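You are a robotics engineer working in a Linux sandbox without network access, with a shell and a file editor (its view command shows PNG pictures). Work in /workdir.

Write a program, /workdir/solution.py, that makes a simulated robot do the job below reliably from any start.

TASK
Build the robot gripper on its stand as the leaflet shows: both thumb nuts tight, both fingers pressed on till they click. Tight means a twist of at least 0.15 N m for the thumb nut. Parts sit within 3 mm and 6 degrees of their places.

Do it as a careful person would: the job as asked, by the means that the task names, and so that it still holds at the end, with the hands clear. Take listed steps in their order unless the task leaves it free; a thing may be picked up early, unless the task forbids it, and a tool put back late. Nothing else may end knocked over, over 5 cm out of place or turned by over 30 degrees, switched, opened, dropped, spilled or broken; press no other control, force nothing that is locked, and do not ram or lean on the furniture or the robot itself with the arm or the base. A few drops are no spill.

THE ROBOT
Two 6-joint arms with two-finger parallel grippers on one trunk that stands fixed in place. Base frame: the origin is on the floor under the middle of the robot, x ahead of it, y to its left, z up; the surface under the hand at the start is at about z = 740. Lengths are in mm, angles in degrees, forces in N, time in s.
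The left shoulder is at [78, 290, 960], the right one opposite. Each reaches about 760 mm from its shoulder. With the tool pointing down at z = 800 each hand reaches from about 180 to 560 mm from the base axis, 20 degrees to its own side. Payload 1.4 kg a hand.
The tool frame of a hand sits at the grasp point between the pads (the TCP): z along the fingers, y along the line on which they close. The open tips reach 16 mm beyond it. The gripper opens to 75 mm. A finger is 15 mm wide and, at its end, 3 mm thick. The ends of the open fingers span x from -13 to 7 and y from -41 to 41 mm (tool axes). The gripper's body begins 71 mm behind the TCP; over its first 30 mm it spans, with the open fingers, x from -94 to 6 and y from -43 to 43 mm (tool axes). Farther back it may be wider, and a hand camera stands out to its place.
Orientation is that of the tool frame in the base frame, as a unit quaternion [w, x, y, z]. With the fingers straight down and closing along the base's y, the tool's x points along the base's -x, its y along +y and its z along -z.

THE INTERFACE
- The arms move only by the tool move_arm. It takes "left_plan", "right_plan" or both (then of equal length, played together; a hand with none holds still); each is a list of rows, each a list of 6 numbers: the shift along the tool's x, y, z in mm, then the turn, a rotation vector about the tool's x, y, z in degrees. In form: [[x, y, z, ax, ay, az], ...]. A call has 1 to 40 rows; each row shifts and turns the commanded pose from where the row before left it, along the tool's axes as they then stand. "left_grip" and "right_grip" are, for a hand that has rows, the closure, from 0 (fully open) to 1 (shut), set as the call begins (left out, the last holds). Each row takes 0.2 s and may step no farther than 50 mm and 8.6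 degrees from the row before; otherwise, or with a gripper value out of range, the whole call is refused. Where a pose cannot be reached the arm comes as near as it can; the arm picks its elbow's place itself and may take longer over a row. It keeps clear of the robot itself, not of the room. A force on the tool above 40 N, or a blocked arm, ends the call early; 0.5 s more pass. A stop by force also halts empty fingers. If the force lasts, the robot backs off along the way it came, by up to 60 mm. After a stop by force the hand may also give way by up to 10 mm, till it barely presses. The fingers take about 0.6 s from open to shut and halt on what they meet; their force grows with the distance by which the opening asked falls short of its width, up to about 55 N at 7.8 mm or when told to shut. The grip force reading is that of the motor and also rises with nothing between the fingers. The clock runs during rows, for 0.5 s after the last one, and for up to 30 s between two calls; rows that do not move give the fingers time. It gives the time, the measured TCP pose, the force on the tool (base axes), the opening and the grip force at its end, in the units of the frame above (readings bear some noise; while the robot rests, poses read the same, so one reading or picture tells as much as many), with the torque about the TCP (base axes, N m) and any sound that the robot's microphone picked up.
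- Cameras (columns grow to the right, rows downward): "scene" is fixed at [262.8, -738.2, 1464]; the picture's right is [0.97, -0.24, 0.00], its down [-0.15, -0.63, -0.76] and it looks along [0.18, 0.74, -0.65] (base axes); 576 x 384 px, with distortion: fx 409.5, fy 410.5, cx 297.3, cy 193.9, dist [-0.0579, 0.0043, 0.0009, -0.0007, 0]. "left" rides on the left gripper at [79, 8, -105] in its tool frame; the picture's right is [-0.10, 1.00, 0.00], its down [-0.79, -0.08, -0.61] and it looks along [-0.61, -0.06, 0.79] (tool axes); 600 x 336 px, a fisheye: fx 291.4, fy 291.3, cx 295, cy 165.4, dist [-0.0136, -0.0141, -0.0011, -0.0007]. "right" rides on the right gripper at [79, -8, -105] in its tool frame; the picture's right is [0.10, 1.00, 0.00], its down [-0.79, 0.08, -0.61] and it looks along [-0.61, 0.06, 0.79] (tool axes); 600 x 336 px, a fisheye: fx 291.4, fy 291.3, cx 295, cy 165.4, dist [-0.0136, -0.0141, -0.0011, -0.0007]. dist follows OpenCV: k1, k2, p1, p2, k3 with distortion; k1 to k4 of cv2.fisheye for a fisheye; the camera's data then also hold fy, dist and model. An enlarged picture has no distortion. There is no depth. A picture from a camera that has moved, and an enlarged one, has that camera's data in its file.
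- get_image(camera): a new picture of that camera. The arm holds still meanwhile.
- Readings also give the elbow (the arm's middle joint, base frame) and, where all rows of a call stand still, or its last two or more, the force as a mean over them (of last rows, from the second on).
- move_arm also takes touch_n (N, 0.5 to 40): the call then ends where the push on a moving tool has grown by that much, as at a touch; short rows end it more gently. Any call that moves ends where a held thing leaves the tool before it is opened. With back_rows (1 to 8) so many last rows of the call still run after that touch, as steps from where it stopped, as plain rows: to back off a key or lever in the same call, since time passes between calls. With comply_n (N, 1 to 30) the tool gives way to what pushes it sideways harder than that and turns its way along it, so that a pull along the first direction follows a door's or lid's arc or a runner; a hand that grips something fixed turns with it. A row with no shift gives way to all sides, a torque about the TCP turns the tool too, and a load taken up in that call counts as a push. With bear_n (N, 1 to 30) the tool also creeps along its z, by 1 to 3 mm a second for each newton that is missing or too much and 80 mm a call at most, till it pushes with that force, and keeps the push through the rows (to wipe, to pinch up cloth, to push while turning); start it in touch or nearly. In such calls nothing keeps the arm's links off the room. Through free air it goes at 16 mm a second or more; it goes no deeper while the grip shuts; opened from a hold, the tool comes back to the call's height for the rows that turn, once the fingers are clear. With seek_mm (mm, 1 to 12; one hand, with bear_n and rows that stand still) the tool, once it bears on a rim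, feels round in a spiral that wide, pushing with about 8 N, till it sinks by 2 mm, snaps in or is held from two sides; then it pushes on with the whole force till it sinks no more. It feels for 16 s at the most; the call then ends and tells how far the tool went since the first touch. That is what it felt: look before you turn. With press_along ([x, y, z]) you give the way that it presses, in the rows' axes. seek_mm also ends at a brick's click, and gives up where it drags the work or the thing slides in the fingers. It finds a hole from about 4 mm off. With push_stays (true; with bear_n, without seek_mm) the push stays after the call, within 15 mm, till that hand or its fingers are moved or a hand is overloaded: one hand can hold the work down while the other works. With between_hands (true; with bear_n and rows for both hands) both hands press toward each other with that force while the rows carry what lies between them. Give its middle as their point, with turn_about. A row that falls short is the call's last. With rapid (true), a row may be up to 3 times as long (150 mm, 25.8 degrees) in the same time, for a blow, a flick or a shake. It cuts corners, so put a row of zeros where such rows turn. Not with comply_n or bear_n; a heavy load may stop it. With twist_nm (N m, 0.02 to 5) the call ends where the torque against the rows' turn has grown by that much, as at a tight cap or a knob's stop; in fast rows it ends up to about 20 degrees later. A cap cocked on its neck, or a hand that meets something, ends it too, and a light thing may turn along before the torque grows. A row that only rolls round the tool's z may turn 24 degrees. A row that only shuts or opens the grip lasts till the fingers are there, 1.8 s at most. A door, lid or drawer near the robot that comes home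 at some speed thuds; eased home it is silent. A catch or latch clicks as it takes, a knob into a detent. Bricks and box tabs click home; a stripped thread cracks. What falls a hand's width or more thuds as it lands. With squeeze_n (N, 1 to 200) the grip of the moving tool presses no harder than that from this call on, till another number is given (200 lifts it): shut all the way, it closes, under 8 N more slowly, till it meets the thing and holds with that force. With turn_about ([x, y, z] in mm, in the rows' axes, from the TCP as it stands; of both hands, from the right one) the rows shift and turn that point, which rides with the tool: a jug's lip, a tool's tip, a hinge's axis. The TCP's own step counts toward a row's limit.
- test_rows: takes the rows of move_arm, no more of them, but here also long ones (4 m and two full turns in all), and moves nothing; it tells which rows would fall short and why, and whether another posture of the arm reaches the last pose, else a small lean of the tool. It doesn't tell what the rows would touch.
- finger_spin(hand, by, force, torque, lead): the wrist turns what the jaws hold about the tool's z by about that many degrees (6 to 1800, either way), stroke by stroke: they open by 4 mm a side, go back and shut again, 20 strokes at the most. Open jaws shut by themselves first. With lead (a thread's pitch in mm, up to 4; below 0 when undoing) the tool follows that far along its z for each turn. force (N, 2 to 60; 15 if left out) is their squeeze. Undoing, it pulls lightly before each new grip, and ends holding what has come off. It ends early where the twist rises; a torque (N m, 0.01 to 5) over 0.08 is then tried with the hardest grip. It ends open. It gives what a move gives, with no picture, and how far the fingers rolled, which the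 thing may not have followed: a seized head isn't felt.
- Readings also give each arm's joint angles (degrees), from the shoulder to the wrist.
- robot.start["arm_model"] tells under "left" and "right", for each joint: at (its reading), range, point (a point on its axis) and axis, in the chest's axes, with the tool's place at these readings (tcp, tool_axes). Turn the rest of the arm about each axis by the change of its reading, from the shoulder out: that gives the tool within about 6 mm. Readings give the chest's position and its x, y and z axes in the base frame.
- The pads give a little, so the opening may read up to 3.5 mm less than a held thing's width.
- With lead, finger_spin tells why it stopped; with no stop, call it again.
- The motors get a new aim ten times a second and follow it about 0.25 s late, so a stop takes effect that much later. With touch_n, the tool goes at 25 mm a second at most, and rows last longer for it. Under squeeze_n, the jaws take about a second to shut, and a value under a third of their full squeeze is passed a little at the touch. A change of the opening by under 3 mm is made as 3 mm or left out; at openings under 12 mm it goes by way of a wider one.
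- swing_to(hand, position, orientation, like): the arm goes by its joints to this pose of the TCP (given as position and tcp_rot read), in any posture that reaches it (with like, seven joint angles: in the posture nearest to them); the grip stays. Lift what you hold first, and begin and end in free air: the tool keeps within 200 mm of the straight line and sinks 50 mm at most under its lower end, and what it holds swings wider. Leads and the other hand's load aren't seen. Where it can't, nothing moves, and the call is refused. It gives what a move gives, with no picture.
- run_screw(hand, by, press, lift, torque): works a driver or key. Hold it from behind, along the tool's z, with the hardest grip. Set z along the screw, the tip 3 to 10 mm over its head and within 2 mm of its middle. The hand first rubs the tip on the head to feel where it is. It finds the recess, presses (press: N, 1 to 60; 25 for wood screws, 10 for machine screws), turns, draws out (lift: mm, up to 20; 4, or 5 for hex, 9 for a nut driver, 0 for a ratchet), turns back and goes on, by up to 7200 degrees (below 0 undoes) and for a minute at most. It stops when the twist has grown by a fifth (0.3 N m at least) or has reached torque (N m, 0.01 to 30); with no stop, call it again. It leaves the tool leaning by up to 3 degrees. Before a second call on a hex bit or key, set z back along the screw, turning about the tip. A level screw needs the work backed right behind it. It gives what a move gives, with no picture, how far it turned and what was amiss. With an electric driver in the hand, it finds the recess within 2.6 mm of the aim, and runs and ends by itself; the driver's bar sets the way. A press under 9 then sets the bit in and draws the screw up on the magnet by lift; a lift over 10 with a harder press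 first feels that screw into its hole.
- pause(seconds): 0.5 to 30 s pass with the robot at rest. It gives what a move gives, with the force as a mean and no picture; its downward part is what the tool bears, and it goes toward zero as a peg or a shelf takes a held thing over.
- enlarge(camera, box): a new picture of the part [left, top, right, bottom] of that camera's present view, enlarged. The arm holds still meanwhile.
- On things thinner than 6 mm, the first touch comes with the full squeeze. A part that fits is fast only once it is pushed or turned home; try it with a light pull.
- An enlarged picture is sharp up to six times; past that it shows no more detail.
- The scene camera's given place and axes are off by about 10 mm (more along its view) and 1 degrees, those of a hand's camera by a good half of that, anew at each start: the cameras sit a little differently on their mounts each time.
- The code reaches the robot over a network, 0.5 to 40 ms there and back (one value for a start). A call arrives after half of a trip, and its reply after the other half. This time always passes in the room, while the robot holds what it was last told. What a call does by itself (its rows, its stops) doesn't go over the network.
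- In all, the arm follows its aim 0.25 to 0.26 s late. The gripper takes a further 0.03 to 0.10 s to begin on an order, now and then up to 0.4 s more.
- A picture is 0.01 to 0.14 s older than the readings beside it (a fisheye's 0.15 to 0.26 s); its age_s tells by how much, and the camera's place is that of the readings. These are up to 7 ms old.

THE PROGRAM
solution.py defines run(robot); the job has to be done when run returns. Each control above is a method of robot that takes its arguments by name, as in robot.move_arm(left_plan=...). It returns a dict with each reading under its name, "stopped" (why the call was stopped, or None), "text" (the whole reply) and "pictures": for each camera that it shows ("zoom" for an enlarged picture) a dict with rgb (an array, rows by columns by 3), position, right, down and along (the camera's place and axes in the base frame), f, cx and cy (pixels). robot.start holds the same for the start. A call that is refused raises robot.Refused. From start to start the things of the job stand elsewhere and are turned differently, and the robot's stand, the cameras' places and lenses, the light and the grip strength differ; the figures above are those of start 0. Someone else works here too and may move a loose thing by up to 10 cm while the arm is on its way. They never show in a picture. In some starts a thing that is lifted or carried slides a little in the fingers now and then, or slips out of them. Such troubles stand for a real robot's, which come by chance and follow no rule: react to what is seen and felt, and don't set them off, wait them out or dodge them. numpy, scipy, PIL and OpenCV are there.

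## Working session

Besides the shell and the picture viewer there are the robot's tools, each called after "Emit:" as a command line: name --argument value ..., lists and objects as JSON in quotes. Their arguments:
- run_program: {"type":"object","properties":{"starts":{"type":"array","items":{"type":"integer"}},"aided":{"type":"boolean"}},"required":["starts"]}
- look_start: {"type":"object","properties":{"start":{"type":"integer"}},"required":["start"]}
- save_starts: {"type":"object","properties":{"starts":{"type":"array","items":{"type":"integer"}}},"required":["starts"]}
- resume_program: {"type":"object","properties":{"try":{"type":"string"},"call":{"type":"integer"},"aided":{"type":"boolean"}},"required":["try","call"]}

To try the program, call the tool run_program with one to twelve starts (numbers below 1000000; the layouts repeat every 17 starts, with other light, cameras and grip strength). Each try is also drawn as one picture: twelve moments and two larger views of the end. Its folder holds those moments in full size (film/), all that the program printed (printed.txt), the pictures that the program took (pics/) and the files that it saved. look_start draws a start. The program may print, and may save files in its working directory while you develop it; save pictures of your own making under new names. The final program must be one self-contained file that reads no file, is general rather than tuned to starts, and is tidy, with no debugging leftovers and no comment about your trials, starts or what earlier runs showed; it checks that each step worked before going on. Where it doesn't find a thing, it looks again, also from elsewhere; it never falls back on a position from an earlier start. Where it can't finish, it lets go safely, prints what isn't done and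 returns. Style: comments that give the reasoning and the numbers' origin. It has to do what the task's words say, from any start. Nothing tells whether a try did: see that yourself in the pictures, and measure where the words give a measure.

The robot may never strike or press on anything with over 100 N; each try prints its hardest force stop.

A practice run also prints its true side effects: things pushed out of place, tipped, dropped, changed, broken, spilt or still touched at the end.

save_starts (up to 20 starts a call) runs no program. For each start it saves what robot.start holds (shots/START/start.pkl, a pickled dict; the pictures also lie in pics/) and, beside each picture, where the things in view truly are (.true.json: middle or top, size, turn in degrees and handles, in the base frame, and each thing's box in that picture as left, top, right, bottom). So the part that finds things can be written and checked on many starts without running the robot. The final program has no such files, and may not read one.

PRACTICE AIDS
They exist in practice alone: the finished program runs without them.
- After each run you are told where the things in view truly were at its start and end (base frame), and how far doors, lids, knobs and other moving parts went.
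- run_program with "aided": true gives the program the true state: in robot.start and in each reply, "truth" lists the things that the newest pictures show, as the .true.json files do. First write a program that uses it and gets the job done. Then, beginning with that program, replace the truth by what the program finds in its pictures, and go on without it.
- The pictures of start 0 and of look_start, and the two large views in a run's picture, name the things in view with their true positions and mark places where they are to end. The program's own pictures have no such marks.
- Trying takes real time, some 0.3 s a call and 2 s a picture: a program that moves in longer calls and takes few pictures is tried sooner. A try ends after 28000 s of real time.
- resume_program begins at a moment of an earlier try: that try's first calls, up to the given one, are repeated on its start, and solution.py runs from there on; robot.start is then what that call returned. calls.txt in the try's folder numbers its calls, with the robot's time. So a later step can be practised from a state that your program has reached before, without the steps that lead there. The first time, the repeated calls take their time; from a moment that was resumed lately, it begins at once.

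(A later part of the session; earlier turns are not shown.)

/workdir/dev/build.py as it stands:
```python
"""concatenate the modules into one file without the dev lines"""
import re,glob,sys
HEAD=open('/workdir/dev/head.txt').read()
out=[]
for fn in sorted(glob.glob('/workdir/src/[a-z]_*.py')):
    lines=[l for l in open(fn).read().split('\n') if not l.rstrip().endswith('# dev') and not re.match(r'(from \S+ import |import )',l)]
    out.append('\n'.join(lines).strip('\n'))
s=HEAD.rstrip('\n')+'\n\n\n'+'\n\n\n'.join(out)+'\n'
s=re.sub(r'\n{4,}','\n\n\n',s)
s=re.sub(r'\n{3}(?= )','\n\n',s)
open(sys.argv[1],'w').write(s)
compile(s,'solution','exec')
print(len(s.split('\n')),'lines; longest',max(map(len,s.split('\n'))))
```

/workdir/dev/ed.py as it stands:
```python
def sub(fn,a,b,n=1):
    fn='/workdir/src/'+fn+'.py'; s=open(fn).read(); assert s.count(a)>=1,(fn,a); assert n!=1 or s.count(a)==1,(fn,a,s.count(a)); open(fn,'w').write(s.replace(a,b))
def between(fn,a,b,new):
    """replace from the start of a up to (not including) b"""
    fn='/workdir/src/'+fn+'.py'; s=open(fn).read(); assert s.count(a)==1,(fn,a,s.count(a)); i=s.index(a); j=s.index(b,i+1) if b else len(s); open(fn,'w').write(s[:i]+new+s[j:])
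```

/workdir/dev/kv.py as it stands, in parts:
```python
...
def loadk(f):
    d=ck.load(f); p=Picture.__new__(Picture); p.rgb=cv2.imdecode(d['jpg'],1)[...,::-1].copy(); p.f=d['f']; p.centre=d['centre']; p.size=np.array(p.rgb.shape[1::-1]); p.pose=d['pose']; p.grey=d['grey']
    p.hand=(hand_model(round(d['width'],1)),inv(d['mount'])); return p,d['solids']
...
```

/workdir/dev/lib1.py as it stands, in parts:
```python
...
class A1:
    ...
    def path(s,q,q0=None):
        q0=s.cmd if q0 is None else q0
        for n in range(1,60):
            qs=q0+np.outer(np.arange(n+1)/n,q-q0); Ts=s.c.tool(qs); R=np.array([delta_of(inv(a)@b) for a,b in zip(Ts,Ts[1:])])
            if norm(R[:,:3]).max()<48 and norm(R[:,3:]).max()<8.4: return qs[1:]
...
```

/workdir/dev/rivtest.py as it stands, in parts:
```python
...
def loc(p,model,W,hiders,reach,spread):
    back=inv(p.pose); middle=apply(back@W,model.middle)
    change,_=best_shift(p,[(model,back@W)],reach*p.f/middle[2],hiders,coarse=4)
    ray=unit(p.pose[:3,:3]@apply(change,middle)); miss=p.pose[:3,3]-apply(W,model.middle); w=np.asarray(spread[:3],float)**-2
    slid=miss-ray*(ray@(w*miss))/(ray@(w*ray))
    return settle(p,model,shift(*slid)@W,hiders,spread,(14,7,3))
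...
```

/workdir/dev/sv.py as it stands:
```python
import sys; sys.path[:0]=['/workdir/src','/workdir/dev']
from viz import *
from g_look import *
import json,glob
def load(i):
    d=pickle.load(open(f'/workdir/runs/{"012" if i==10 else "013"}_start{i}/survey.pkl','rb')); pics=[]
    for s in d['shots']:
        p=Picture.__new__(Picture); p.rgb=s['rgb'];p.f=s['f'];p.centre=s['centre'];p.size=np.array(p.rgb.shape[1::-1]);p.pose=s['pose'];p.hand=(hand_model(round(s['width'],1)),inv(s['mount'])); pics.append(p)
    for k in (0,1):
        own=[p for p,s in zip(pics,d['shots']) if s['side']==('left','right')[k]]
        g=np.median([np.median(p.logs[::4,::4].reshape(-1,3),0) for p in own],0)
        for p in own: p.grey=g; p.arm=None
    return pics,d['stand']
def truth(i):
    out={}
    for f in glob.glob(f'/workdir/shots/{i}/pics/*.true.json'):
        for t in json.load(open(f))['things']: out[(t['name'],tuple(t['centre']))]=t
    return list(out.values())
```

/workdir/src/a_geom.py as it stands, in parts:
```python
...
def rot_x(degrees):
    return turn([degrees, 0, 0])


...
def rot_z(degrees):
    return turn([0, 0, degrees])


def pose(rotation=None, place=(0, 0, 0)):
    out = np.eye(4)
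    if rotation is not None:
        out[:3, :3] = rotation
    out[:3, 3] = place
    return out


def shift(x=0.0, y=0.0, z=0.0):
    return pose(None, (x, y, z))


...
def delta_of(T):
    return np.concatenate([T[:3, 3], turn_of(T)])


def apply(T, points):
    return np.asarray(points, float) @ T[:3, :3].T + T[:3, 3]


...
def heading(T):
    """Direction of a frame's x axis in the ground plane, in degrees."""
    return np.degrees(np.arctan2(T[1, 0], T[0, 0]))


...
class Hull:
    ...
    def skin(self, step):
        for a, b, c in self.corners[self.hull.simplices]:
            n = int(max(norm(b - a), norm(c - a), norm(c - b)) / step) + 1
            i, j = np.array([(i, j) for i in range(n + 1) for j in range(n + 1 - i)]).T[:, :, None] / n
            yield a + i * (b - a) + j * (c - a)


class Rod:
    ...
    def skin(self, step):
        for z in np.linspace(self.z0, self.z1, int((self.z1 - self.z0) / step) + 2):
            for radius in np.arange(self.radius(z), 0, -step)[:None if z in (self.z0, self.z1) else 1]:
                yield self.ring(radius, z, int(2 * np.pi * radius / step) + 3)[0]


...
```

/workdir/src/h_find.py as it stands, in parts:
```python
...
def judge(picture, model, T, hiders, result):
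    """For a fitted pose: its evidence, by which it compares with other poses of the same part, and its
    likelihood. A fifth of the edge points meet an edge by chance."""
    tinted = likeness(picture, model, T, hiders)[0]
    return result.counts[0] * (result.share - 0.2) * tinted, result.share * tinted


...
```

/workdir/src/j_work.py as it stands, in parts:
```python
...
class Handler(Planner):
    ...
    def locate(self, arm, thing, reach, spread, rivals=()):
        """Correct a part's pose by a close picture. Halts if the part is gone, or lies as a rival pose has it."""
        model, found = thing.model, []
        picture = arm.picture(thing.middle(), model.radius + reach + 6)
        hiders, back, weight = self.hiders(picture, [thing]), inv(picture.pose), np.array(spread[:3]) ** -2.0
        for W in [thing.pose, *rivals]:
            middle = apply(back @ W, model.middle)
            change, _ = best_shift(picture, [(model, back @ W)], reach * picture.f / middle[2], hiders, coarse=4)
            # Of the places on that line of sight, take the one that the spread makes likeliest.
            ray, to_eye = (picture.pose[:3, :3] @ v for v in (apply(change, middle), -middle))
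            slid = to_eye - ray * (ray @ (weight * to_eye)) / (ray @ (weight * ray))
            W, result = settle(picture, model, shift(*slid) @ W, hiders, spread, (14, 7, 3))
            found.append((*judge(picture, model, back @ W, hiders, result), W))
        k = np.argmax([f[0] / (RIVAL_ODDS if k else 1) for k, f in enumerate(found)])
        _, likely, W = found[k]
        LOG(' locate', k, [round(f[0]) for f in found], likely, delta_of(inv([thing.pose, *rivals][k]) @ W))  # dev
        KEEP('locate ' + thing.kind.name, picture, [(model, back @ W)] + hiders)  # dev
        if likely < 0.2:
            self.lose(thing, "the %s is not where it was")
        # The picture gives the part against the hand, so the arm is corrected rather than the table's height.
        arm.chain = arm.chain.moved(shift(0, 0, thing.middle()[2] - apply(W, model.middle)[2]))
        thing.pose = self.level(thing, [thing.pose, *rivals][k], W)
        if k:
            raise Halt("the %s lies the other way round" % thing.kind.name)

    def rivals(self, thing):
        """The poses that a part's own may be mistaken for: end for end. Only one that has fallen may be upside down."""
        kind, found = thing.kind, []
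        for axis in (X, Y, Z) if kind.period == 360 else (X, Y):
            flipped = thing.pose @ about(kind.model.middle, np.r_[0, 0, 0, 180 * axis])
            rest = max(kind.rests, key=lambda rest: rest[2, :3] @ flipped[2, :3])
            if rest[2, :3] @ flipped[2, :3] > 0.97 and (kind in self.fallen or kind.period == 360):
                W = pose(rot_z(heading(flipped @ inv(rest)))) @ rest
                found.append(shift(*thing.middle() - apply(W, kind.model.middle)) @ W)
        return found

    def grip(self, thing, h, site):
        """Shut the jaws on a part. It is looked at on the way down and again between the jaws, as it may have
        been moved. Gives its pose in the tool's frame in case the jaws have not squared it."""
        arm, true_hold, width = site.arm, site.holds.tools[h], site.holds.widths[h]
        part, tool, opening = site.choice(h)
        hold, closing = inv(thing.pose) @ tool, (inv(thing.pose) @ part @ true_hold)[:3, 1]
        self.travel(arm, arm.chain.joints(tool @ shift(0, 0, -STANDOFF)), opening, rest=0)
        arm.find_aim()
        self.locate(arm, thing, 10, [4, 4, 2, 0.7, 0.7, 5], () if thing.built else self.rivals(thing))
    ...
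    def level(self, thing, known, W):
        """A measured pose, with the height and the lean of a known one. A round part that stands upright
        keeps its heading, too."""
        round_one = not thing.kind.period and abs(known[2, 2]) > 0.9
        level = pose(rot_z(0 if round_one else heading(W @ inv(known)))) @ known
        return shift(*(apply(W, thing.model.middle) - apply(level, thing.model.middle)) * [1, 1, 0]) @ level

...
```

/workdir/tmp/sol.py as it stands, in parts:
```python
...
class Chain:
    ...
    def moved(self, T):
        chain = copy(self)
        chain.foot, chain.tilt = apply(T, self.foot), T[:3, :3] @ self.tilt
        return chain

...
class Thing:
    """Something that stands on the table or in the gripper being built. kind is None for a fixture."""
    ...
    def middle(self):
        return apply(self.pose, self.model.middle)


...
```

```bash
cd /workdir/dev; cat > /tmp/e1.py <<'EOF'
from ed import *
between('j_work','    def rivals(self, thing):','    def grip(self, thing, h, site):','''    def rivals(self, thing):
        """The poses that a part's own may be mistaken for: end for end. Only one that has fallen may be
        upside down or, if it is a pad, which is nearly as wide as it is long, turned by a quarter."""
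        kind, found = thing.kind, []
        foot = apply(thing.pose, kind.model.skin())[:, 2].min()
        for angle, half in product(range(0, 360, 90 if kind is PAD else 180), (0, 180)):
            flipped = thing.pose[:3, :3] @ rot_z(half) @ rot_x(angle)
            rest = max(kind.rests, key=lambda rest: rest[2, :3] @ flipped[2])
            if rest[2, :3] @ flipped[2] > 0.97 and (angle + half > 0 if kind.period == 360 else angle and kind in self.fallen):
                W = pose(rot_z(heading(pose(flipped) @ inv(rest)))) @ rest
                found.append(shift(*(thing.middle() - apply(W, kind.model.middle))[:2], foot) @ W)
        return found

''')
sub('j_work','''        _, likely, W = found[k]
        LOG(' locate', k, [round(f[0]) for f in found], likely, delta_of(inv([thing.pose, *rivals][k]) @ W))  # dev''','''        known, (_, likely, W) = [thing.pose, *rivals][k], found[k]
        LOG(' locate', k, [round(f[0]) for f in found], likely, delta_of(inv(known) @ W))  # dev''')
sub('j_work','''        arm.chain = arm.chain.moved(shift(0, 0, thing.middle()[2] - apply(W, model.middle)[2]))
        thing.pose = self.level(thing, [thing.pose, *rivals][k], W)''','''        arm.chain = arm.chain.moved(shift(0, 0, (apply(known, model.middle) - apply(W, model.middle))[2]))
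        thing.pose = self.level(thing, known, W)''')
EOF
python /tmp/e1.py 2>&1 || PYTHONPATH=. python /tmp/e1.py
cat > rivtest2.py <<'EOF'
from kv import *
from j_work import *
from rivtest import loc
class H(Handler):
    def __init__(s): s.fallen={PAD,NUT,CAMERA}
h=H()
for k in KINDS:
    print(k.name,[len(h.rivals(Thing(k,shift(300,0,740)@r))) for r in k.rests])
for a in sys.argv[1:]:
    r,n=a.split(':'); f=sorted(glob.glob(sorted(glob.glob('/workdir/runs/*%s'%r))[-1]+'/k/%04d_*'%int(n)))[0]; p,s=loadk(f)
    model,T=s[0]; hid=s[1:]; kind=next(k for k in KINDS if k.model is model); W=p.pose@T
    rest=max(kind.rests,key=lambda r:r[2,:3]@W[2,:3]); row=[]
    for G in [W]+h.rivals(Thing(kind,W)):
        V,res=loc(p,model,G,hid,10,[4,4,2,.7,.7,5]); e,l=judge(p,model,inv(p.pose)@V,hid,res); row.append('%s %.0f %.2f'%(G[2,:3].round().astype(int),e,l))
    print(a,os.path.basename(f)[5:],' | '.join(row))
EOF
ls ../runs/044_start113/k | grep -E 'locate_finger_pad'; ls ../runs/042_start106/k | grep -E 'locate_finger_pad'; ls ../runs/042_start103/k | grep -E 'locate_finger_pad'
```

```text
Traceback (most recent call last):
  File "/tmp/e1.py", line 1, in <module>
    from ed import *
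ModuleNotFoundError: No module named 'ed'
0940_266_locate_finger_pad.pkl
0945_267_locate_finger_pad.pkl
0948_268_locate_finger_pad.pkl
0950_269_locate_finger_pad.pkl
0939_291_locate_finger_pad.pkl
0941_292_locate_finger_pad.pkl
0943_293_locate_finger_pad.pkl
0945_294_locate_finger_pad.pkl
0989_311_locate_finger_pad.pkl
0991_312_locate_finger_pad.pkl
0998_313_locate_finger_pad.pkl
1000_314_locate_finger_pad.pkl
1002_315_locate_finger_pad.pkl
1004_316_locate_finger_pad.pkl
1049_336_locate_finger_pad.pkl
1051_337_locate_finger_pad.pkl
1053_338_locate_finger_pad.pkl
1065_341_locate_finger_pad.pkl
1067_342_locate_finger_pad.pkl
1073_343_locate_finger_pad.pkl
1075_344_locate_finger_pad.pkl
1077_345_locate_finger_pad.pkl
0685_211_locate_finger_pad.pkl
0687_212_locate_finger_pad.pkl
0699_215_locate_finger_pad.pkl
0701_216_locate_finger_pad.pkl
0714_219_locate_finger_pad.pkl
0716_220_locate_finger_pad.pkl
0722_221_locate_finger_pad.pkl
0724_222_locate_finger_pad.pkl
0778_248_locate_finger_pad.pkl
0780_249_locate_finger_pad.pkl
```

```bash
cd /workdir/dev; grep -n "product(range(0, 360, 90" ../src/j_work.py; python rivtest2.py 113:940 113:945 113:948 113:950 106:939 106:941 106:989 106:998 106:1049 106:1065 106:1073 106:1075 103:685 103:699 103:714 103:722 103:778
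```

```text
48:        for angle, half in product(range(0, 360, 90 if kind is PAD else 180), (0, 180)):
motor [0, 0]
capacitor [0, 0, 0]
driver board [0, 0]
shell [0, 0]
deck [0, 0, 0]
pinion [0, 0, 0, 0]
rack [1, 3, 3]
cover [0, 0]
thumb nut [2, 2, 1, 0]
finger [3, 3, 1, 1, 0]
finger pad [4, 4, 3, 5]
mast [0, 0]
camera [2, 2, 1, 1]
113:940 266_locate_finger_pad.pkl [0 0 1] -0 0.00 | [0 1 0] -0 0.00 | [0 1 0] -0 0.00 | [ 0  0 -1] -0 0.00 | [ 0  0 -1] -0 0.00
113:945 267_locate_finger_pad.pkl [0 1 0] 80 0.59 | [ 0  0 -1] 71 0.46 | [0 0 1] 125 0.80 | [0 1 0] 57 0.60 | [0 0 1] 125 0.80 | [ 0  0 -1] 69 0.46
113:948 268_locate_finger_pad.pkl [0 1 0] 94 0.71 | [ 0  0 -1] 73 0.48 | [0 0 1] 138 0.89 | [0 1 0] 56 0.65 | [0 0 1] 137 0.89 | [ 0  0 -1] 79 0.51
113:950 269_locate_finger_pad.pkl [0 1 0] 70 0.54 | [ 0  0 -1] 65 0.44 | [0 0 1] 101 0.75 | [0 1 0] 53 0.56 | [0 0 1] 99 0.74 | [ 0  0 -1] 65 0.44
106:939 291_locate_finger_pad.pkl [0 0 1] 126 0.86 | [0 1 0] 72 0.54 | [0 1 0] 69 0.53 | [ 0  0 -1] 94 0.55 | [ 0  0 -1] 95 0.55
106:941 292_locate_finger_pad.pkl [0 0 1] 111 0.90 | [0 1 0] 57 0.48 | [0 1 0] 56 0.47 | [ 0  0 -1] 69 0.47 | [ 0  0 -1] 71 0.48
106:989 311_locate_finger_pad.pkl [0 0 1] 75 0.59 | [0 1 0] 49 0.43 | [0 1 0] 33 0.39 | [ 0  0 -1] 82 0.50 | [ 0  0 -1] 83 0.51
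106:998 313_locate_finger_pad.pkl [-1  0  0] 101 0.94 | [-1  0  0] 78 0.63 | [-1  0  0] 98 0.63 | [-1  0  0] 79 0.65
106:1049 336_locate_finger_pad.pkl [0 0 1] 120 0.80 | [0 1 0] 92 0.55 | [0 1 0] 103 0.71 | [ 0  0 -1] 89 0.54 | [ 0  0 -1] 89 0.54
106:1065 341_locate_finger_pad.pkl [0 0 1] 67 0.55 | [0 1 0] 143 0.73 | [0 1 0] 100 0.82 | [ 0  0 -1] 83 0.49 | [ 0  0 -1] 85 0.50
106:1073 343_locate_finger_pad.pkl [ 0  0 -1] 154 0.73 | [0 0 1] 116 0.78 | [0 0 1] 117 0.78 | [0 1 0] 67 0.73 | [0 1 0] 74 0.59
106:1075 344_locate_finger_pad.pkl [ 0  0 -1] 79 0.51 | [0 0 1] 100 0.79 | [0 0 1] 100 0.79 | [0 1 0] 63 0.66 | [0 1 0] 54 0.57
103:685 211_locate_finger_pad.pkl [0 0 1] 116 0.79 | [0 1 0] 102 0.72 | [0 1 0] 89 0.54 | [ 0  0 -1] 93 0.56 | [ 0  0 -1] 92 0.56
103:699 215_locate_finger_pad.pkl [0 0 1] 112 0.79 | [0 1 0] 73 0.55 | [0 1 0] 71 0.54 | [ 0  0 -1] 94 0.55 | [ 0  0 -1] 93 0.54
103:714 219_locate_finger_pad.pkl [0 0 1] 102 0.67 | [0 1 0] 112 0.60 | [0 1 0] 44 0.45 | [ 0  0 -1] 59 0.39 | [ 0  0 -1] 58 0.39
103:722 221_locate_finger_pad.pkl [-1  0  0] 117 0.84 | [-1  0  0] 86 0.63 | [-1  0  0] 90 0.51 | [-1  0  0] 80 0.59
103:778 248_locate_finger_pad.pkl [0 1 0] 72 0.79 | [ 0  0 -1] 49 0.39 | [0 0 1] 66 0.53 | [0 1 0] 72 0.61 | [0 0 1] 66 0.54 | [ 0  0 -1] 50 0.39
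```

```bash
cd /workdir; timeout 250 python dev/plantest.py runs/015_start17 2>&1 | tail -22; python dev/build.py tmp/sol.py; cat solution.py; cat dev/cfg.json
```

```text
runs/015_start17 [516.   4.] walled [] 0.8
   rack@[631, 442, 757]/0.60 12.36 [[l [631. 442.] 8 30 0.44] [l [360. 340.] 8 30 1.85] [l [360. 340.] 16 30 0.44] [l seat 16 30 2.12]] 0.3
   cover@[625, -337, 761]/0.81 13.59 [[r [ 625. -337.] 56 47 8.91 skew 12.81] [r seat 56 50 4.68]] 0.3
   finger@[425, 48, 747]/0.69 18.88 [[l [458.  54.] 16 45 3.67] [l [360. 320.] 16 50 2.76] [l [360. 320.] 16 30 1.59] [l seat 16 30 1.68]] 0.7
   finger@[331, -176, 747]/0.62 20.14 [[r [ 325. -144.] 16 45 3.48] [r [ 320. -130.] 16 50 2.81] [l [ 320. -130.] 9 30 3.21] [l seat 9 30 0.46]] 0.8
2964 lines; longest 151
import sys; sys.path[:0]=['/workdir/src','/workdir/dev']
from devrun import run
{"resume":null,"until":17}
```

Emit:
run_program --starts '[104,105,108,111,112]'

```text
start 104: the program ran to its end; ended at 1775 s after 1380 calls; force stops 0; side effects: none; picture: runs/045_start104/film.png
truly, at the start (base frame, mm): gear motor middle [595.0, 271.0, 769.0], turned 105.0 degrees; driver board middle [529.0, 191.0, 764.0], turned -59.0 degrees; capacitor middle [256.0, 274.0, 755.0], turned -142.0 degrees; gripper shell middle [657.0, 392.0, 763.0], turned 38.0 degrees; guide deck middle [453.0, 376.0, 748.0], turned -144.0 degrees; brass pinion middle [388.0, 498.0, 750.0], turned 158.0 degrees; slotted cover middle [597.0, -281.0, 761.0], turned -89.0 degrees; toothed rack middle [401.0, 237.0, 757.0], turned -44.0 degrees; finger pad middle [529.0, -234.0, 753.0], turned 1.0 degrees; toothed rack middle [550.0, 18.0, 757.0], turned -67.0 degrees; finger pad middle [312.0, 10.0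, 753.0], turned -53.0 degrees; camera mast middle [555.0, 147.0, 776.0], turned -59.0 degrees; wrist camera middle [281.0, -115.0, 752.0], turned -83.0 degrees; thumb nut middle [420.0, -174.0, 749.0], turned -60.0 degrees; gripper finger middle [268.0, 188.0, 748.0], turned -139.0 degrees; thumb nut middle [405.0, -53.0, 749.0], turned -75.0 degrees
truly, at the end (base frame, mm): driver board middle [466.0, 87.0, 797.0], turned -91.0 degrees; capacitor middle [465.0, 23.0, 794.0], turned -171.0 degrees; gripper shell middle [465.0, 55.0, 799.0], turned -90.0 degrees; guide deck middle [464.0, 56.0, 830.0], turned 90.0 degrees; brass pinion middle [464.0, 54.0, 838.0], turned -139.0 degrees; slotted cover middle [465.0, 55.0, 841.0], turned -90.0 degrees; toothed rack middle [448.0, 71.0, 845.0], turned -90.0 degrees; finger pad middle [459.0, 34.0, 905.0], turned 89.0 degrees; toothed rack middle [481.0, 39.0, 845.0], turned 91.0 degrees; finger pad middle [470.0, 76.0, 905.0], turned 87.0 degrees; camera mast middle [407.0, 55.0, 802.0], turned 0.0 degrees; wrist camera middle [406.0, 55.0, 835.0], turned -90.0 degrees; thumb nut middle [465.0, -6.0, 853.0], turned -4.0 degrees; gripper finger middle [469.0, 34.0, 882.0], turned 90.0 degrees; thumb nut middle [465.0, 116.0, 853.0], turned -122.0 degrees; gripper finger middle [460.0, 76.0, 882.0], turned -90.0 degrees
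done 16

start 105: the program ran to its end; ended at 1799 s after 1413 calls; force stops 0; side effects: none; picture: runs/045_start105/film.png
truly, at the start (base frame, mm): gear motor middle [369.0, -59.0, 769.0], turned 110.0 degrees; driver board middle [584.0, 126.0, 764.0], turned -92.0 degrees; capacitor middle [434.0, 42.0, 755.0], turned 116.0 degrees; gripper shell middle [603.0, 268.0, 763.0], turned 163.0 degrees; guide deck middle [407.0, 335.0, 748.0], turned -100.0 degrees; brass pinion middle [323.0, -3.0, 750.0], turned -84.0 degrees; slotted cover middle [574.0, -423.0, 761.0], turned -86.0 degrees; toothed rack middle [276.0, 412.0, 757.0], turned 167.0 degrees; finger pad middle [358.0, -349.0, 753.0], turned 140.0 degrees; toothed rack middle [447.0, 161.0, 757.0], turned 41.0 degrees; finger pad middle [295.0, -214.0, 753.0], turned 109.0 degrees; camera mast middle [582.0, 75.0, 776.0], turned -92.0 degrees; wrist camera middle [336.0, 154.0, 752.0], turned 19.0 degrees; thumb nut middle [542.0, -313.0, 749.0], turned 29.0 degrees; gripper finger middle [304.0, -142.0, 748.0], turned -125.0 degrees; thumb nut middle [265.0, -392.0, 749.0], turned -136.0 degrees
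truly, at the end (base frame, mm): gear motor middle [464.0, -45.0, 808.0], turned 37.0 degrees; driver board middle [466.0, -12.0, 797.0], turned -90.0 degrees; capacitor middle [465.0, -77.0, 794.0], turned -109.0 degrees; gripper shell middle [465.0, -45.0, 799.0], turned 90.0 degrees; guide deck middle [464.0, -44.0, 830.0], turned -90.0 degrees; brass pinion middle [464.0, -44.0, 838.0], turned 0.0 degrees; slotted cover middle [464.0, -46.0, 841.0], turned 90.0 degrees; toothed rack middle [481.0, -62.0, 845.0], turned 90.0 degrees; finger pad middle [459.0, -67.0, 905.0], turned 90.0 degrees; toothed rack middle [447.0, -29.0, 845.0], turned -90.0 degrees; finger pad middle [466.0, -24.0, 906.0], turned 91.0 degrees; camera mast middle [407.0, -45.0, 802.0], turned -90.0 degrees; wrist camera middle [407.0, -45.0, 835.0], turned 91.0 degrees; thumb nut middle [465.0, 16.0, 853.0], turned -11.0 degrees; gripper finger middle [469.0, -67.0, 882.0], turned 90.0 degrees; thumb nut middle [465.0, -106.0, 853.0], turned 177.0 degrees
done 16

start 108: the program ran to its end; ended at 1872 s after 1431 calls; force stops 0; side effects: none; picture: runs/045_start108/film.png
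truly, at the start (base frame, mm): gear motor middle [500.0, 216.0, 769.0], turned -100.0 degrees; driver board middle [578.0, 351.0, 764.0], turned -114.0 degrees; capacitor middle [571.0, 128.0, 755.0], turned -50.0 degrees; gripper shell middle [315.0, 351.0, 763.0], turned 72.0 degrees; guide deck middle [539.0, 456.0, 748.0], turned 150.0 degrees; brass pinion middle [430.0, 195.0, 750.0], turned 31.0 degrees; slotted cover middle [514.0, -217.0, 761.0], turned -77.0 degrees; toothed rack middle [454.0, 600.0, 757.0], turned 23.0 degrees; finger pad middle [553.0, 13.0, 753.0], turned 146.0 degrees; toothed rack middle [350.0, 208.0, 757.0], turned -124.0 degrees; finger pad middle [380.0, -189.0, 753.0], turned -133.0 degrees; camera mast middle [557.0, 305.0, 776.0], turned -114.0 degrees; wrist camera middle [376.0, 60.0, 752.0], turned -172.0 degrees; thumb nut middle [234.0, -68.0, 749.0], turned -77.0 degrees; gripper finger middle [234.0, -127.0, 748.0], turned 159.0 degrees; thumb nut middle [240.0, 4.0, 749.0], turned 60.0 degrees
truly, at the end (base frame, mm): gear motor middle [465.0, 106.0, 808.0], turned 169.0 degrees; driver board middle [466.0, 136.0, 797.0], turned 90.0 degrees; gripper shell middle [465.0, 105.0, 799.0], turned -90.0 degrees; guide deck middle [465.0, 106.0, 830.0], turned 90.0 degrees; brass pinion middle [464.0, 106.0, 838.0], turned 4.0 degrees; slotted cover middle [465.0, 106.0, 841.0], turned 90.0 degrees; toothed rack middle [481.0, 88.0, 845.0], turned 91.0 degrees; finger pad middle [459.0, 84.0, 905.0], turned 90.0 degrees; toothed rack middle [448.0, 119.0, 845.0], turned -91.0 degrees; finger pad middle [470.0, 124.0, 905.0], turned -90.0 degrees; camera mast middle [408.0, 105.0, 802.0], turned -90.0 degrees; wrist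 camera middle [408.0, 105.0, 835.0], turned 90.0 degrees; thumb nut middle [465.0, 44.0, 853.0], turned 138.0 degrees; gripper finger middle [469.0, 83.0, 882.0], turned 90.0 degrees; thumb nut middle [465.0, 166.0, 853.0], turned -176.0 degrees; gripper finger middle [460.0, 124.0, 882.0], turned -90.0 degrees
done 15

start 111: the program ran to its end; ended at 1610 s after 1229 calls; force stops 0; side effects: none; picture: runs/045_start111/film.png
truly, at the start (base frame, mm): gear motor middle [356.0, 17.0, 769.0], turned -148.0 degrees; driver board middle [562.0, 195.0, 764.0], turned -100.0 degrees; capacitor middle [398.0, -85.0, 755.0], turned 2.0 degrees; gripper shell middle [448.0, 507.0, 763.0], turned -84.0 degrees; guide deck middle [335.0, 493.0, 748.0], turned 79.0 degrees; brass pinion middle [266.0, 119.0, 750.0], turned 138.0 degrees; slotted cover middle [472.0, -186.0, 761.0], turned -87.0 degrees; toothed rack middle [274.0, 298.0, 757.0], turned 111.0 degrees; finger pad middle [250.0, -394.0, 753.0], turned -162.0 degrees; toothed rack middle [322.0, 131.0, 757.0], turned -104.0 degrees; finger pad middle [396.0, -33.0, 753.0], turned 135.0 degrees; camera mast middle [553.0, 145.0, 776.0], turned -100.0 degrees; wrist camera middle [486.0, -375.0, 752.0], turned 92.0 degrees; thumb nut middle [374.0, -145.0, 749.0], turned -71.0 degrees; gripper finger middle [356.0, -206.0, 748.0], turned 33.0 degrees; thumb nut middle [556.0, -189.0, 749.0], turned 78.0 degrees
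truly, at the end (base frame, mm): gear motor middle [465.0, 55.0, 808.0], turned -85.0 degrees; driver board middle [465.0, 86.0, 797.0], turned -90.0 degrees; capacitor middle [464.0, 23.0, 794.0], turned -88.0 degrees; gripper shell middle [465.0, 55.0, 799.0], turned 90.0 degrees; guide deck middle [464.0, 55.0, 830.0], turned -90.0 degrees; brass pinion middle [464.0, 56.0, 838.0], turned 51.0 degrees; slotted cover middle [465.0, 55.0, 841.0], turned -90.0 degrees; toothed rack middle [482.0, 39.0, 845.0], turned 90.0 degrees; finger pad middle [461.0, 34.0, 906.0], turned -89.0 degrees; toothed rack middle [447.0, 69.0, 845.0], turned -91.0 degrees; finger pad middle [470.0, 74.0, 905.0], turned 89.0 degrees; camera mast middle [407.0, 55.0, 802.0], turned 0.0 degrees; wrist camera middle [407.0, 55.0, 835.0], turned 88.0 degrees; thumb nut middle [465.0, 116.0, 853.0], turned -54.0 degrees; gripper finger middle [460.0, 74.0, 882.0], turned -91.0 degrees; thumb nut middle [465.0, -6.0, 853.0], turned 121.0 degrees
done 16

start 112: the program ran to its end; ended at 1595 s after 1244 calls; force stops 0; side effects: none; picture: runs/045_start112/film.png
truly, at the start (base frame, mm): gear motor middle [358.0, -232.0, 769.0], turned -120.0 degrees; driver board middle [549.0, 171.0, 764.0], turned -87.0 degrees; capacitor middle [326.0, 110.0, 755.0], turned -106.0 degrees; gripper shell middle [542.0, 272.0, 763.0], turned 34.0 degrees; guide deck middle [321.0, 278.0, 748.0], turned 111.0 degrees; brass pinion middle [282.0, 39.0, 750.0], turned -92.0 degrees; slotted cover middle [519.0, -314.0, 761.0], turned -73.0 degrees; toothed rack middle [416.0, 99.0, 757.0], turned -89.0 degrees; finger pad middle [350.0, -371.0, 753.0], turned 30.0 degrees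; toothed rack middle [557.0, -59.0, 757.0], turned 98.0 degrees; finger pad middle [554.0, -453.0, 753.0], turned -90.0 degrees; camera mast middle [551.0, 120.0, 776.0], turned -87.0 degrees; wrist camera middle [272.0, -429.0, 752.0], turned 126.0 degrees; thumb nut middle [414.0, -339.0, 749.0], turned -4.0 degrees; gripper finger middle [251.0, -350.0, 748.0], turned 13.0 degrees; thumb nut middle [297.0, -153.0, 749.0], turned -134.0 degrees
truly, at the end (base frame, mm): gear motor middle [464.0, -45.0, 808.0], turned 162.0 degrees; capacitor middle [465.0, -78.0, 794.0], turned 31.0 degrees; gripper shell middle [465.0, -46.0, 799.0], turned -90.0 degrees; guide deck middle [465.0, -45.0, 830.0], turned 90.0 degrees; brass pinion middle [464.0, -45.0, 838.0], turned 135.0 degrees; slotted cover middle [464.0, -45.0, 841.0], turned 90.0 degrees; toothed rack middle [447.0, -28.0, 845.0], turned -91.0 degrees; finger pad middle [467.0, -23.0, 906.0], turned 90.0 degrees; toothed rack middle [482.0, -62.0, 845.0], turned 90.0 degrees; finger pad middle [459.0, -67.0, 905.0], turned -90.0 degrees; camera mast middle [407.0, -45.0, 802.0], turned 0.0 degrees; wrist camera middle [407.0, -46.0, 835.0], turned -90.0 degrees; thumb nut middle [465.0, -106.0, 853.0], turned -129.0 degrees; gripper finger middle [470.0, -67.0, 882.0], turned 90.0 degrees; thumb nut middle [465.0, 16.0, 853.0], turned 179.0 degrees; gripper finger middle [458.0, -24.0, 882.0], turned -91.0 degrees
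done 16
```

```bash
cd /workdir; for r in 104 105 108 111 112; do echo == $r; grep -E 'FINAL|HALT|rack off|Trace|STOP' runs/045_start$r/log.txt | cut -c1-170; done
```

```text
== 104
 525  702.3 STOP move_arm stopped in row 4 (left hand): the torque grew by the amount asked; the commanded pose is now the measured one
 531  713.5 STOP move_arm stopped in row 5 (left hand): the torque grew by the amount asked; the commanded pose is now the measured one
 641  894.7 STOP move_arm stopped in row 4 (left hand): the torque grew by the amount asked; the commanded pose is now the measured one
 647  902.7 STOP move_arm stopped in row 3 (left hand): the torque grew by the amount asked; the commanded pose is now the measured one
 714 1013.8   rack off by [-0.    0.66 -0.  ]
 752 1058.2   rack off by [-0.    3.21 -0.  ]
 756 1060.4   rack off by [-0.   2.1 -0. ]
 760 1062.5   rack off by [-0.    1.37 -0.  ]
 764 1064.5   rack off by [-0.    0.89 -0.  ]
 791 1107.7 HALT out of the left arm's reach
1004 1317.5 HALT the finger pad won't go in
1226 1556.8 FINAL -1.56 3.48 [ 0.48  0.1   0.55  0.54 -0.31  0.84] [-0.22 -0.29  0.02  0.02  0.    0.22]
1239 1573.2 FINAL -1.49 3.29 [ 0.56 -0.19  0.28 -1.35 -0.56 -0.94] [ 0. -0. -0.  0.  0.  0.]
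1256 1595.9 FINAL -0.42 3.48 [ 0.49 -0.02  0.15 -0.14 -0.09 -0.44] [-0. -0.  0.  0.  0.  0.]
1267 1612.7 HALT the left hand missed the finger pad
1273 1619.5 FINAL 0.37 4.57 [ 0.72 -0.18  0.35  0.05 -0.54  2.77] [ 0. -0.  0.  0.  0.  0.]
1291 1644.6 FINAL 0.78 -1.03 [ 0.22  0.16  0.42 -0.11  0.31 -1.96] [ 0. -0.  0.  0.  0.  0.]
1296 1649.5 FINAL 0.43 3.83 [-0.3  -0.55  0.11 -1.46  0.48 -0.1 ] [-0.42  1.24 -0.05  0.07 -0.   -0.98]
1312 1677.5 FINAL 0.28 4.32 [-0.34  0.06  0.7   0.29  0.04  0.28] [-0.  0.  0.  0.  0.  0.]
1329 1698.8 FINAL 1.35 4.44 [-0.05 -0.44  0.25  2.94  0.59  0.1 ] [-0.  0.  0.  0.  0.  0.]
1344 1717.8 FINAL 1.13 3.95 [-0.17 -0.33  0.49  2.17 -0.3  -0.46] [-0.  0. -0.  0.  0.  0.]
1359 1738.6 FINAL 0.41 4.40 [ 0.03 -0.68  0.64 -2.03 -0.1  -0.17] [-0.  0.  0.  0.  0.  0.]
1377 1765.9 FINAL 1.26 4.46 [-0.23 -0.43  0.39  3.27  0.61 -0.63] [0. 0. 0. 0. 0. 0.]
== 105
  98  174.8 HALT the motor is not where it was
 262  376.2 STOP move_arm stopped in row 9 (left hand): the held thing left the tool; the commanded pose is now the measured one
 262  376.2 HALT the left arm met something on its way
 263  376.9 HALT the deck slipped from the jaws
 401  552.0 HALT the rack doesn't sit right
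 460  616.3 STOP move_arm stopped in row 5 (left hand): the held thing left the tool; the commanded pose is now the measured one
 460  616.3 HALT the rack slipped from the jaws
 704  961.3 STOP move_arm stopped in row 3 (right hand): the torque grew by the amount asked; the commanded pose is now the measured one
 710  969.8 STOP move_arm stopped in row 3 (right hand): the torque grew by the amount asked; the commanded pose is now the measured one
 792 1109.2 STOP move_arm stopped in row 3 (right hand): the torque grew by the amount asked; the commanded pose is now the measured one
 798 1119.8 STOP move_arm stopped in row 4 (right hand): the torque grew by the amount asked; the commanded pose is now the measured one
 848 1187.5   rack off by [-0.01 -1.93 -0.  ]
 852 1189.5   rack off by [-0.01 -1.84 -0.  ]
 856 1191.6   rack off by [-0.01 -1.65 -0.  ]
 860 1193.6   rack off by [-0.   -1.11 -0.  ]
 919 1267.3   rack off by [-0.   -0.71 -0.  ]
1164 1505.8 HALT the finger pad won't go in
1300 1657.2 FINAL 1.33 2.80 [-0.09 -0.38  0.52 -0.23 -0.46 -1.69] [-0.31  0.29  0.02  0.04 -0.    0.51]
1313 1671.5   rack off by [-0.01 -1.71 -0.  ]
1317 1673.9   rack off by [-0.01 -1.54 -0.  ]
1321 1676.3   rack off by [-0.01 -1.77 -0.  ]
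1325 1678.7   rack off by [-0.01 -1.72 -0.  ]
1336 1689.7 FINAL 0.51 1.37 [-0.01  0.18  0.53  0.39 -0.18 -0.05] [ 0. -0.  0.  0.  0.  0.]
1341 1694.8 FINAL -0.26 4.94 [-0.27  0.32  0.5   0.3   0.24  0.04] [ 0.13 -0.89 -0.    0.   -0.   -0.  ]
1354 1710.8 FINAL -0.44 4.87 [ 6.16 -0.67  0.54  0.42  3.6   0.47] [ 0. -0.  0.  0.  0.  0.]
1367 1727.8 FINAL -0.17 4.81 [ 5.8  -0.52  0.51  0.25  2.99  0.46] [ 0.  0. -0.  0.  0.  0.]
1380 1745.0 FINAL -0.32 4.93 [0.13 0.87 0.39 1.89 0.53 0.5 ] [ 0. -0.  0.  0.  0.  0.]
1396 1768.5 FINAL -0.30 4.65 [-0.21  0.03  0.62 -0.16  0.19 -0.74] [-0. -0.  0.  0.  0.  0.]
1410 1790.5 FINAL -0.32 4.79 [-0.21  0.21  0.22  0.33  0.22 -0.17] [ 0.  0. -0.  0.  0.  0.]
== 108
 411  499.2 HALT the rack doesn't sit right
 567  752.4 STOP move_arm stopped in row 3 (left hand): the torque grew by the amount asked; the commanded pose is now the measured one
 573  762.8 STOP move_arm stopped in row 3 (left hand): the torque grew by the amount asked; the commanded pose is now the measured one
 654  911.4 STOP move_arm stopped in row 7 (left hand): the torque grew by the amount asked; the commanded pose is now the measured one
 660  922.0 STOP move_arm stopped in row 3 (left hand): the torque grew by the amount asked; the commanded pose is now the measured one
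 712  989.8   rack off by [ 0.   -0.53  0.  ]
 780 1089.3   rack off by [-0.    1.36 -0.  ]
 784 1091.4   rack off by [-0.    1.12 -0.  ]
 788 1093.3   rack off by [ 0.   -0.38  0.  ]
 807 1122.6 HALT out of the right arm's reach
 955 1284.8 HALT the finger pad won't go in
1176 1524.2 HALT the camera is not where it was
1246 1627.3 FINAL 0.27 3.61 [ 0.26 -0.1   0.03 -0.18 -0.33  0.43] [ 0.55  1.26 -0.05 -0.02  0.   -0.21]
1257 1644.8 HALT the left hand missed the finger pad
1263 1651.8 FINAL 0.91 3.51 [ 0.49 -0.41  0.74  0.1  -0.11  1.02] [-0.  0.  0.  0.  0.  0.]
1276 1671.7   rack off by [ 0.   -1.33  0.  ]
1280 1675.2   rack off by [ 0.   -1.38  0.  ]
1284 1677.9   rack off by [ 0.   -2.07  0.  ]
1288 1680.7   rack off by [ 0.   -1.38  0.  ]
1299 1695.0 FINAL 1.16 3.72 [ 0.3  -0.36  0.24  0.03 -0.12 -0.76] [-0. -0. -0.  0.  0.  0.]
1311 1714.0 HALT the left hand missed the finger pad
1317 1720.5 FINAL 2.34 3.26 [ 0.97  0.52  0.23 -1.42 -0.31  1.94] [0. 0. 0. 0. 0. 0.]
1329 1739.5 HALT the left hand missed the finger pad
1335 1745.9 FINAL 3.37 1.75 [ 2.26  0.81 -0.56 -3.05  2.98  0.79] [-0.  0. -0.  0.  0.  0.]
1347 1764.2 HALT the left hand missed the finger pad
1353 1769.8 FINAL 3.22 3.29 [ 0.88 -0.09  0.47 -1.34  0.2   1.13] [-0.  0.  0.  0.  0.  0.]
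1358 1775.0 FINAL -0.37 4.03 [-0.54 -0.19  0.23 -0.29  0.68  0.28] [-0.17  0.85 -0.02 -0.09 -0.01  1.21]
1373 1791.9 FINAL -0.32 4.10 [-0.41 -0.69  0.18 -2.11  1.06 -0.47] [0. 0. 0. 0. 0. 0.]
1386 1808.2 FINAL -0.33 4.11 [-0.13 -0.38  0.21 -2.    0.88  0.35] [ 0.  0. -0.  0.  0.  0.]
1401 1825.6 FINAL -0.36 4.09 [-0.53 -0.56  0.2  -1.92  1.1  -0.9 ] [0. 0. 0. 0. 0. 0.]
1414 1842.8 FINAL -0.39 3.38 [-0.52 -0.27  0.04 -1.91  0.16  0.9 ] [ 0. -0.  0.  0.  0.  0.]
1428 1864.1 FINAL -0.25 4.47 [-0.47  0.46  0.48 -0.84 -0.1  -0.68] [0. 0. 0. 0. 0. 0.]
== 111
 596  777.3 STOP move_arm stopped in row 4 (left hand): the torque grew by the amount asked; the commanded pose is now the measured one
 602  788.0 STOP move_arm stopped in row 4 (left hand): the torque grew by the amount asked; the commanded pose is now the measured one
 705  952.6 STOP move_arm stopped in row 4 (left hand): the torque grew by the amount asked; the commanded pose is now the measured one
 711  961.4 STOP move_arm stopped in row 4 (left hand): the torque grew by the amount asked; the commanded pose is now the measured one
 777 1032.6   rack off by [0.   0.23 0.  ]
 845 1137.2   rack off by [0.   3.51 0.  ]
 849 1139.2   rack off by [0.   1.11 0.  ]
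 853 1141.3   rack off by [0.   0.97 0.  ]
1030 1362.3 FINAL 2.53 -0.57 [0.12 0.19 0.46 0.46 0.09 0.65] [0.15 0.27 0.   0.   0.   0.59]
1039 1374.3   rack off by [-0.   -2.54 -0.  ]
1043 1376.6   rack off by [-0.   -2.51 -0.  ]
1047 1378.5   rack off by [-0.   -1.77 -0.  ]
1051 1380.5   rack off by [-0.   -0.28 -0.  ]
1058 1389.4 FINAL 0.71 2.96 [ 0.29  0.15  0.39  0.18  0.06 -0.23] [ 0. -0.  0.  0.  0.  0.]
1076 1413.3 FINAL 0.60 3.06 [ 0.43 -0.04  0.47 -0.73 -0.63  0.96] [-0.  0.  0.  0.  0.  0.]
1087 1430.7 HALT the left hand missed the finger pad
1093 1438.1 FINAL 2.10 3.17 [ 0.46 -0.23  0.22 -0.9  -0.02  1.44] [0. 0. 0. 0. 0. 0.]
1102 1450.5   rack off by [-0.   -1.25 -0.  ]
1106 1453.2   rack off by [-0.   -0.88 -0.  ]
1113 1462.3 FINAL 1.68 3.29 [ 0.74  0.14  0.47  0.1  -0.38 -0.44] [ 0.  0. -0.  0.  0.  0.]
1125 1482.3 HALT the left hand missed the finger pad
1131 1489.0 FINAL 2.38 3.75 [ 0.38 -0.3   0.41  0.45 -0.27  1.99] [0. 0. 0. 0. 0. 0.]
1136 1494.4 FINAL 1.34 3.41 [ 0.1   0.14  0.5   0.15 -0.18  0.52] [ 0.4  -0.41  0.03 -0.06  0.    1.1 ]
1150 1520.2 FINAL 1.30 3.94 [ 0.41  0.08  0.79  0.5   0.05 -0.1 ] [0. 0. 0. 0. 0. 0.]
1161 1535.2   rack off by [0.   1.53 0.  ]
1165 1538.0   rack off by [0.  1.5 0. ]
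1169 1540.1   rack off by [0.   1.56 0.  ]
1173 1542.1   rack off by [0.   1.48 0.  ]
1185 1557.7 FINAL 1.05 3.84 [ 0.17 -0.63  0.58 -0.6  -0.11 -0.38] [-0.  0.  0.  0.  0.  0.]
1194 1570.3   rack off by [0.   1.32 0.  ]
1198 1573.0   rack off by [0.   1.25 0.  ]
1202 1575.0   rack off by [0.   1.05 0.  ]
1206 1576.9   rack off by [0.   0.94 0.  ]
1213 1585.8 FINAL 0.16 2.49 [ 0.35 -0.34  0.59 -0.35  0.12 -0.84] [-0.  0.  0.  0.  0.  0.]
1226 1602.5 FINAL 0.44 2.20 [ 0.31 -0.29  0.51 -0.44 -0.01 -0.5 ] [0. 0. 0. 0. 0. 0.]
== 112
 565  770.7 STOP move_arm stopped in row 3 (left hand): the torque grew by the amount asked; the commanded pose is now the measured one
 571  780.1 STOP move_arm stopped in row 3 (left hand): the torque grew by the amount asked; the commanded pose is now the measured one
 658  926.4 STOP move_arm stopped in row 4 (right hand): the torque grew by the amount asked; the commanded pose is now the measured one
 664  937.1 STOP move_arm stopped in row 4 (right hand): the torque grew by the amount asked; the commanded pose is now the measured one
 701  991.4   rack off by [-0.    0.41 -0.  ]
 757 1067.3   rack off by [-0.   0.4 -0. ]
 997 1291.2 HALT the finger pad won't go in
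1163 1473.2 FINAL 0.22 0.52 [ 0.32  0.25  0.36  0.43  0.13 -0.09] [-0.04 -0.05  0.   -0.    0.   -0.06]
1168 1478.6 FINAL 0.04 4.09 [-0.14  0.32  0.01  1.79  0.58 -0.18] [ 0.51 -0.3   0.03 -0.    0.    0.07]
1184 1502.0 FINAL 0.12 4.02 [-0.37 -0.26  0.24  0.12  0.76 -0.18] [0. 0. 0. 0. 0. 0.]
1198 1522.9 FINAL 0.31 4.05 [-0.41 -0.23  0.43  2.14  0.6   1.01] [-0.  0.  0.  0.  0.  0.]
1213 1542.7 FINAL -0.09 3.87 [ 3.19 -0.26  0.27  0.18  2.24  0.29] [-0.  0.  0.  0.  0.  0.]
1227 1564.1 FINAL -0.17 3.80 [ 0.4  -0.34  0.24 -0.22  0.16 -0.38] [-0.  0.  0.  0.  0.  0.]
1241 1586.0 FINAL 0.00 4.12 [-0.17  0.14  0.19  2.04  0.67  1.  ] [0. 0. 0. 0. 0. 0.]
```

View /workdir/runs/045_start104/film.png

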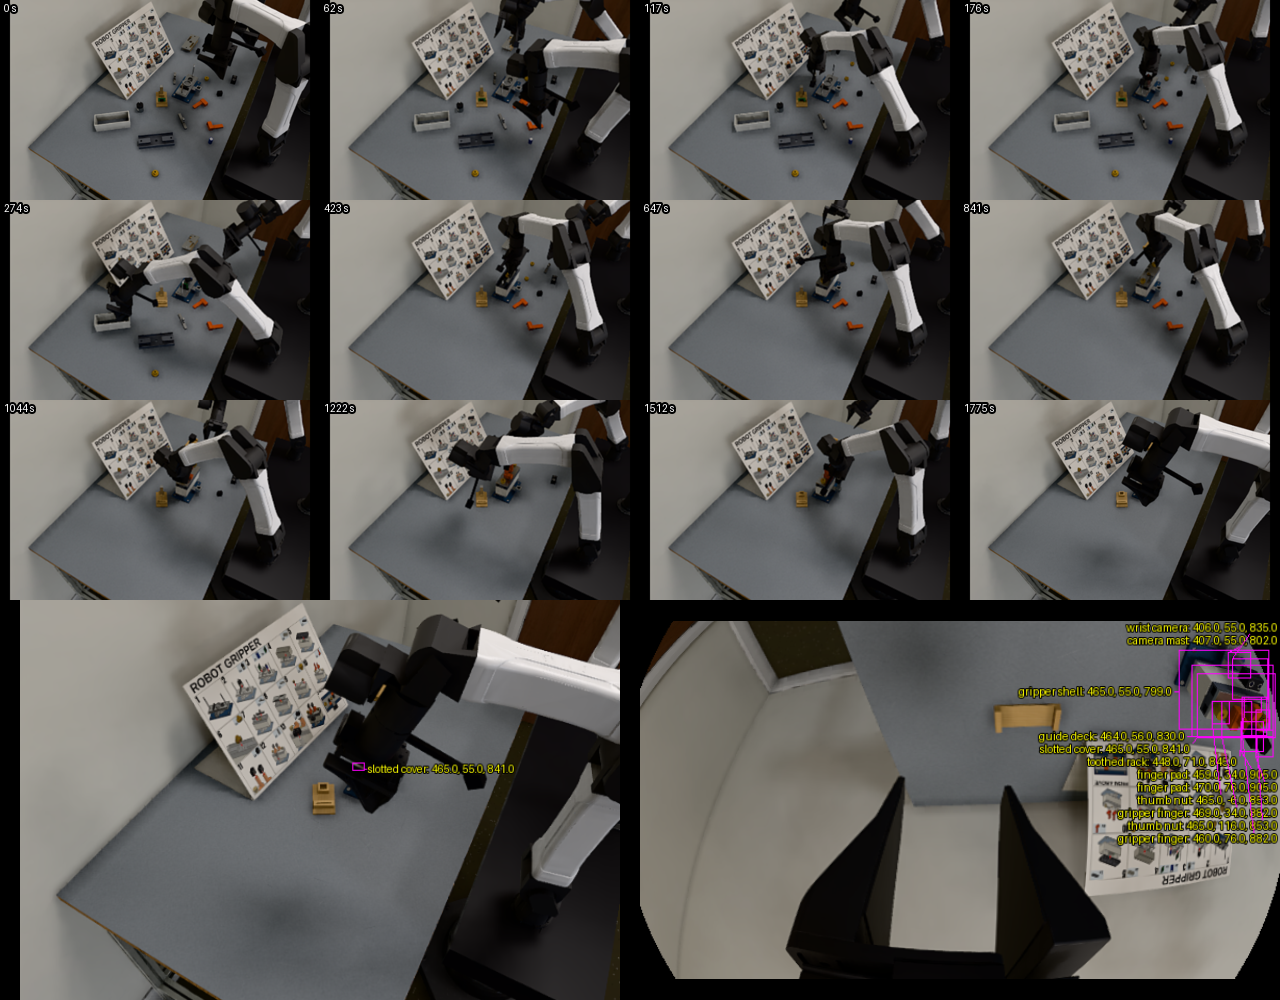

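```bash
cd /workdir; ls runs/045_start104 runs/045_start104/film; cat runs/045_start104/printed.txt | tail; ls shots | head -30; ls tmp | head -80
```

```text
runs/045_start104:
calls.txt
ck_0.pkl
ck_1.pkl
ck_10.pkl
ck_11.pkl
ck_12.pkl
ck_13.pkl
ck_14.pkl
ck_15.pkl
ck_16.pkl
ck_17.pkl
ck_2.pkl
ck_3.pkl
ck_4.pkl
ck_5.pkl
ck_6.pkl
ck_7.pkl
ck_8.pkl
ck_9.pkl
ck_found.pkl
data.pkl
film
film.png
k
log.txt
pics
printed.txt
solution.py

runs/045_start104/film:
00_0s.png
01_62s.png
02_117s.png
03_176s.png
04_274s.png
05_423s.png
06_647s.png
07_841s.png
08_1044s.png
09_1222s.png
10_1512s.png
11_1775s.png
done 16
0
1
10
11
12
13
14
15
16
2
3
4
5
6
7
8
9
a.py
a.txt
b.txt
ba.py
cal10.pkl
cal27.pkl
calb10.pkl
calb27.pkl
d.py
f1.py
f2.py
f3.py
f4.py
f5.py
f6.py
g.py
g1.py
g2.py
g3.py
g4.py
g5.py
guard.pkl
h1.py
h2.py
h3.py
h4.py
h5.py
l.txt
l1.png
l2.png
lay.py
left.png
m.png
m1.png
m2.png
nud.npy
obs.pkl
p.txt
p1.txt
p2.txt
reach.py
right.png
scene.png
sol.py
src_0940
src_1030
standT.pkl
stub.py
t.py
top.py
v1.py
w.py
w1.txt
w2.txt
```

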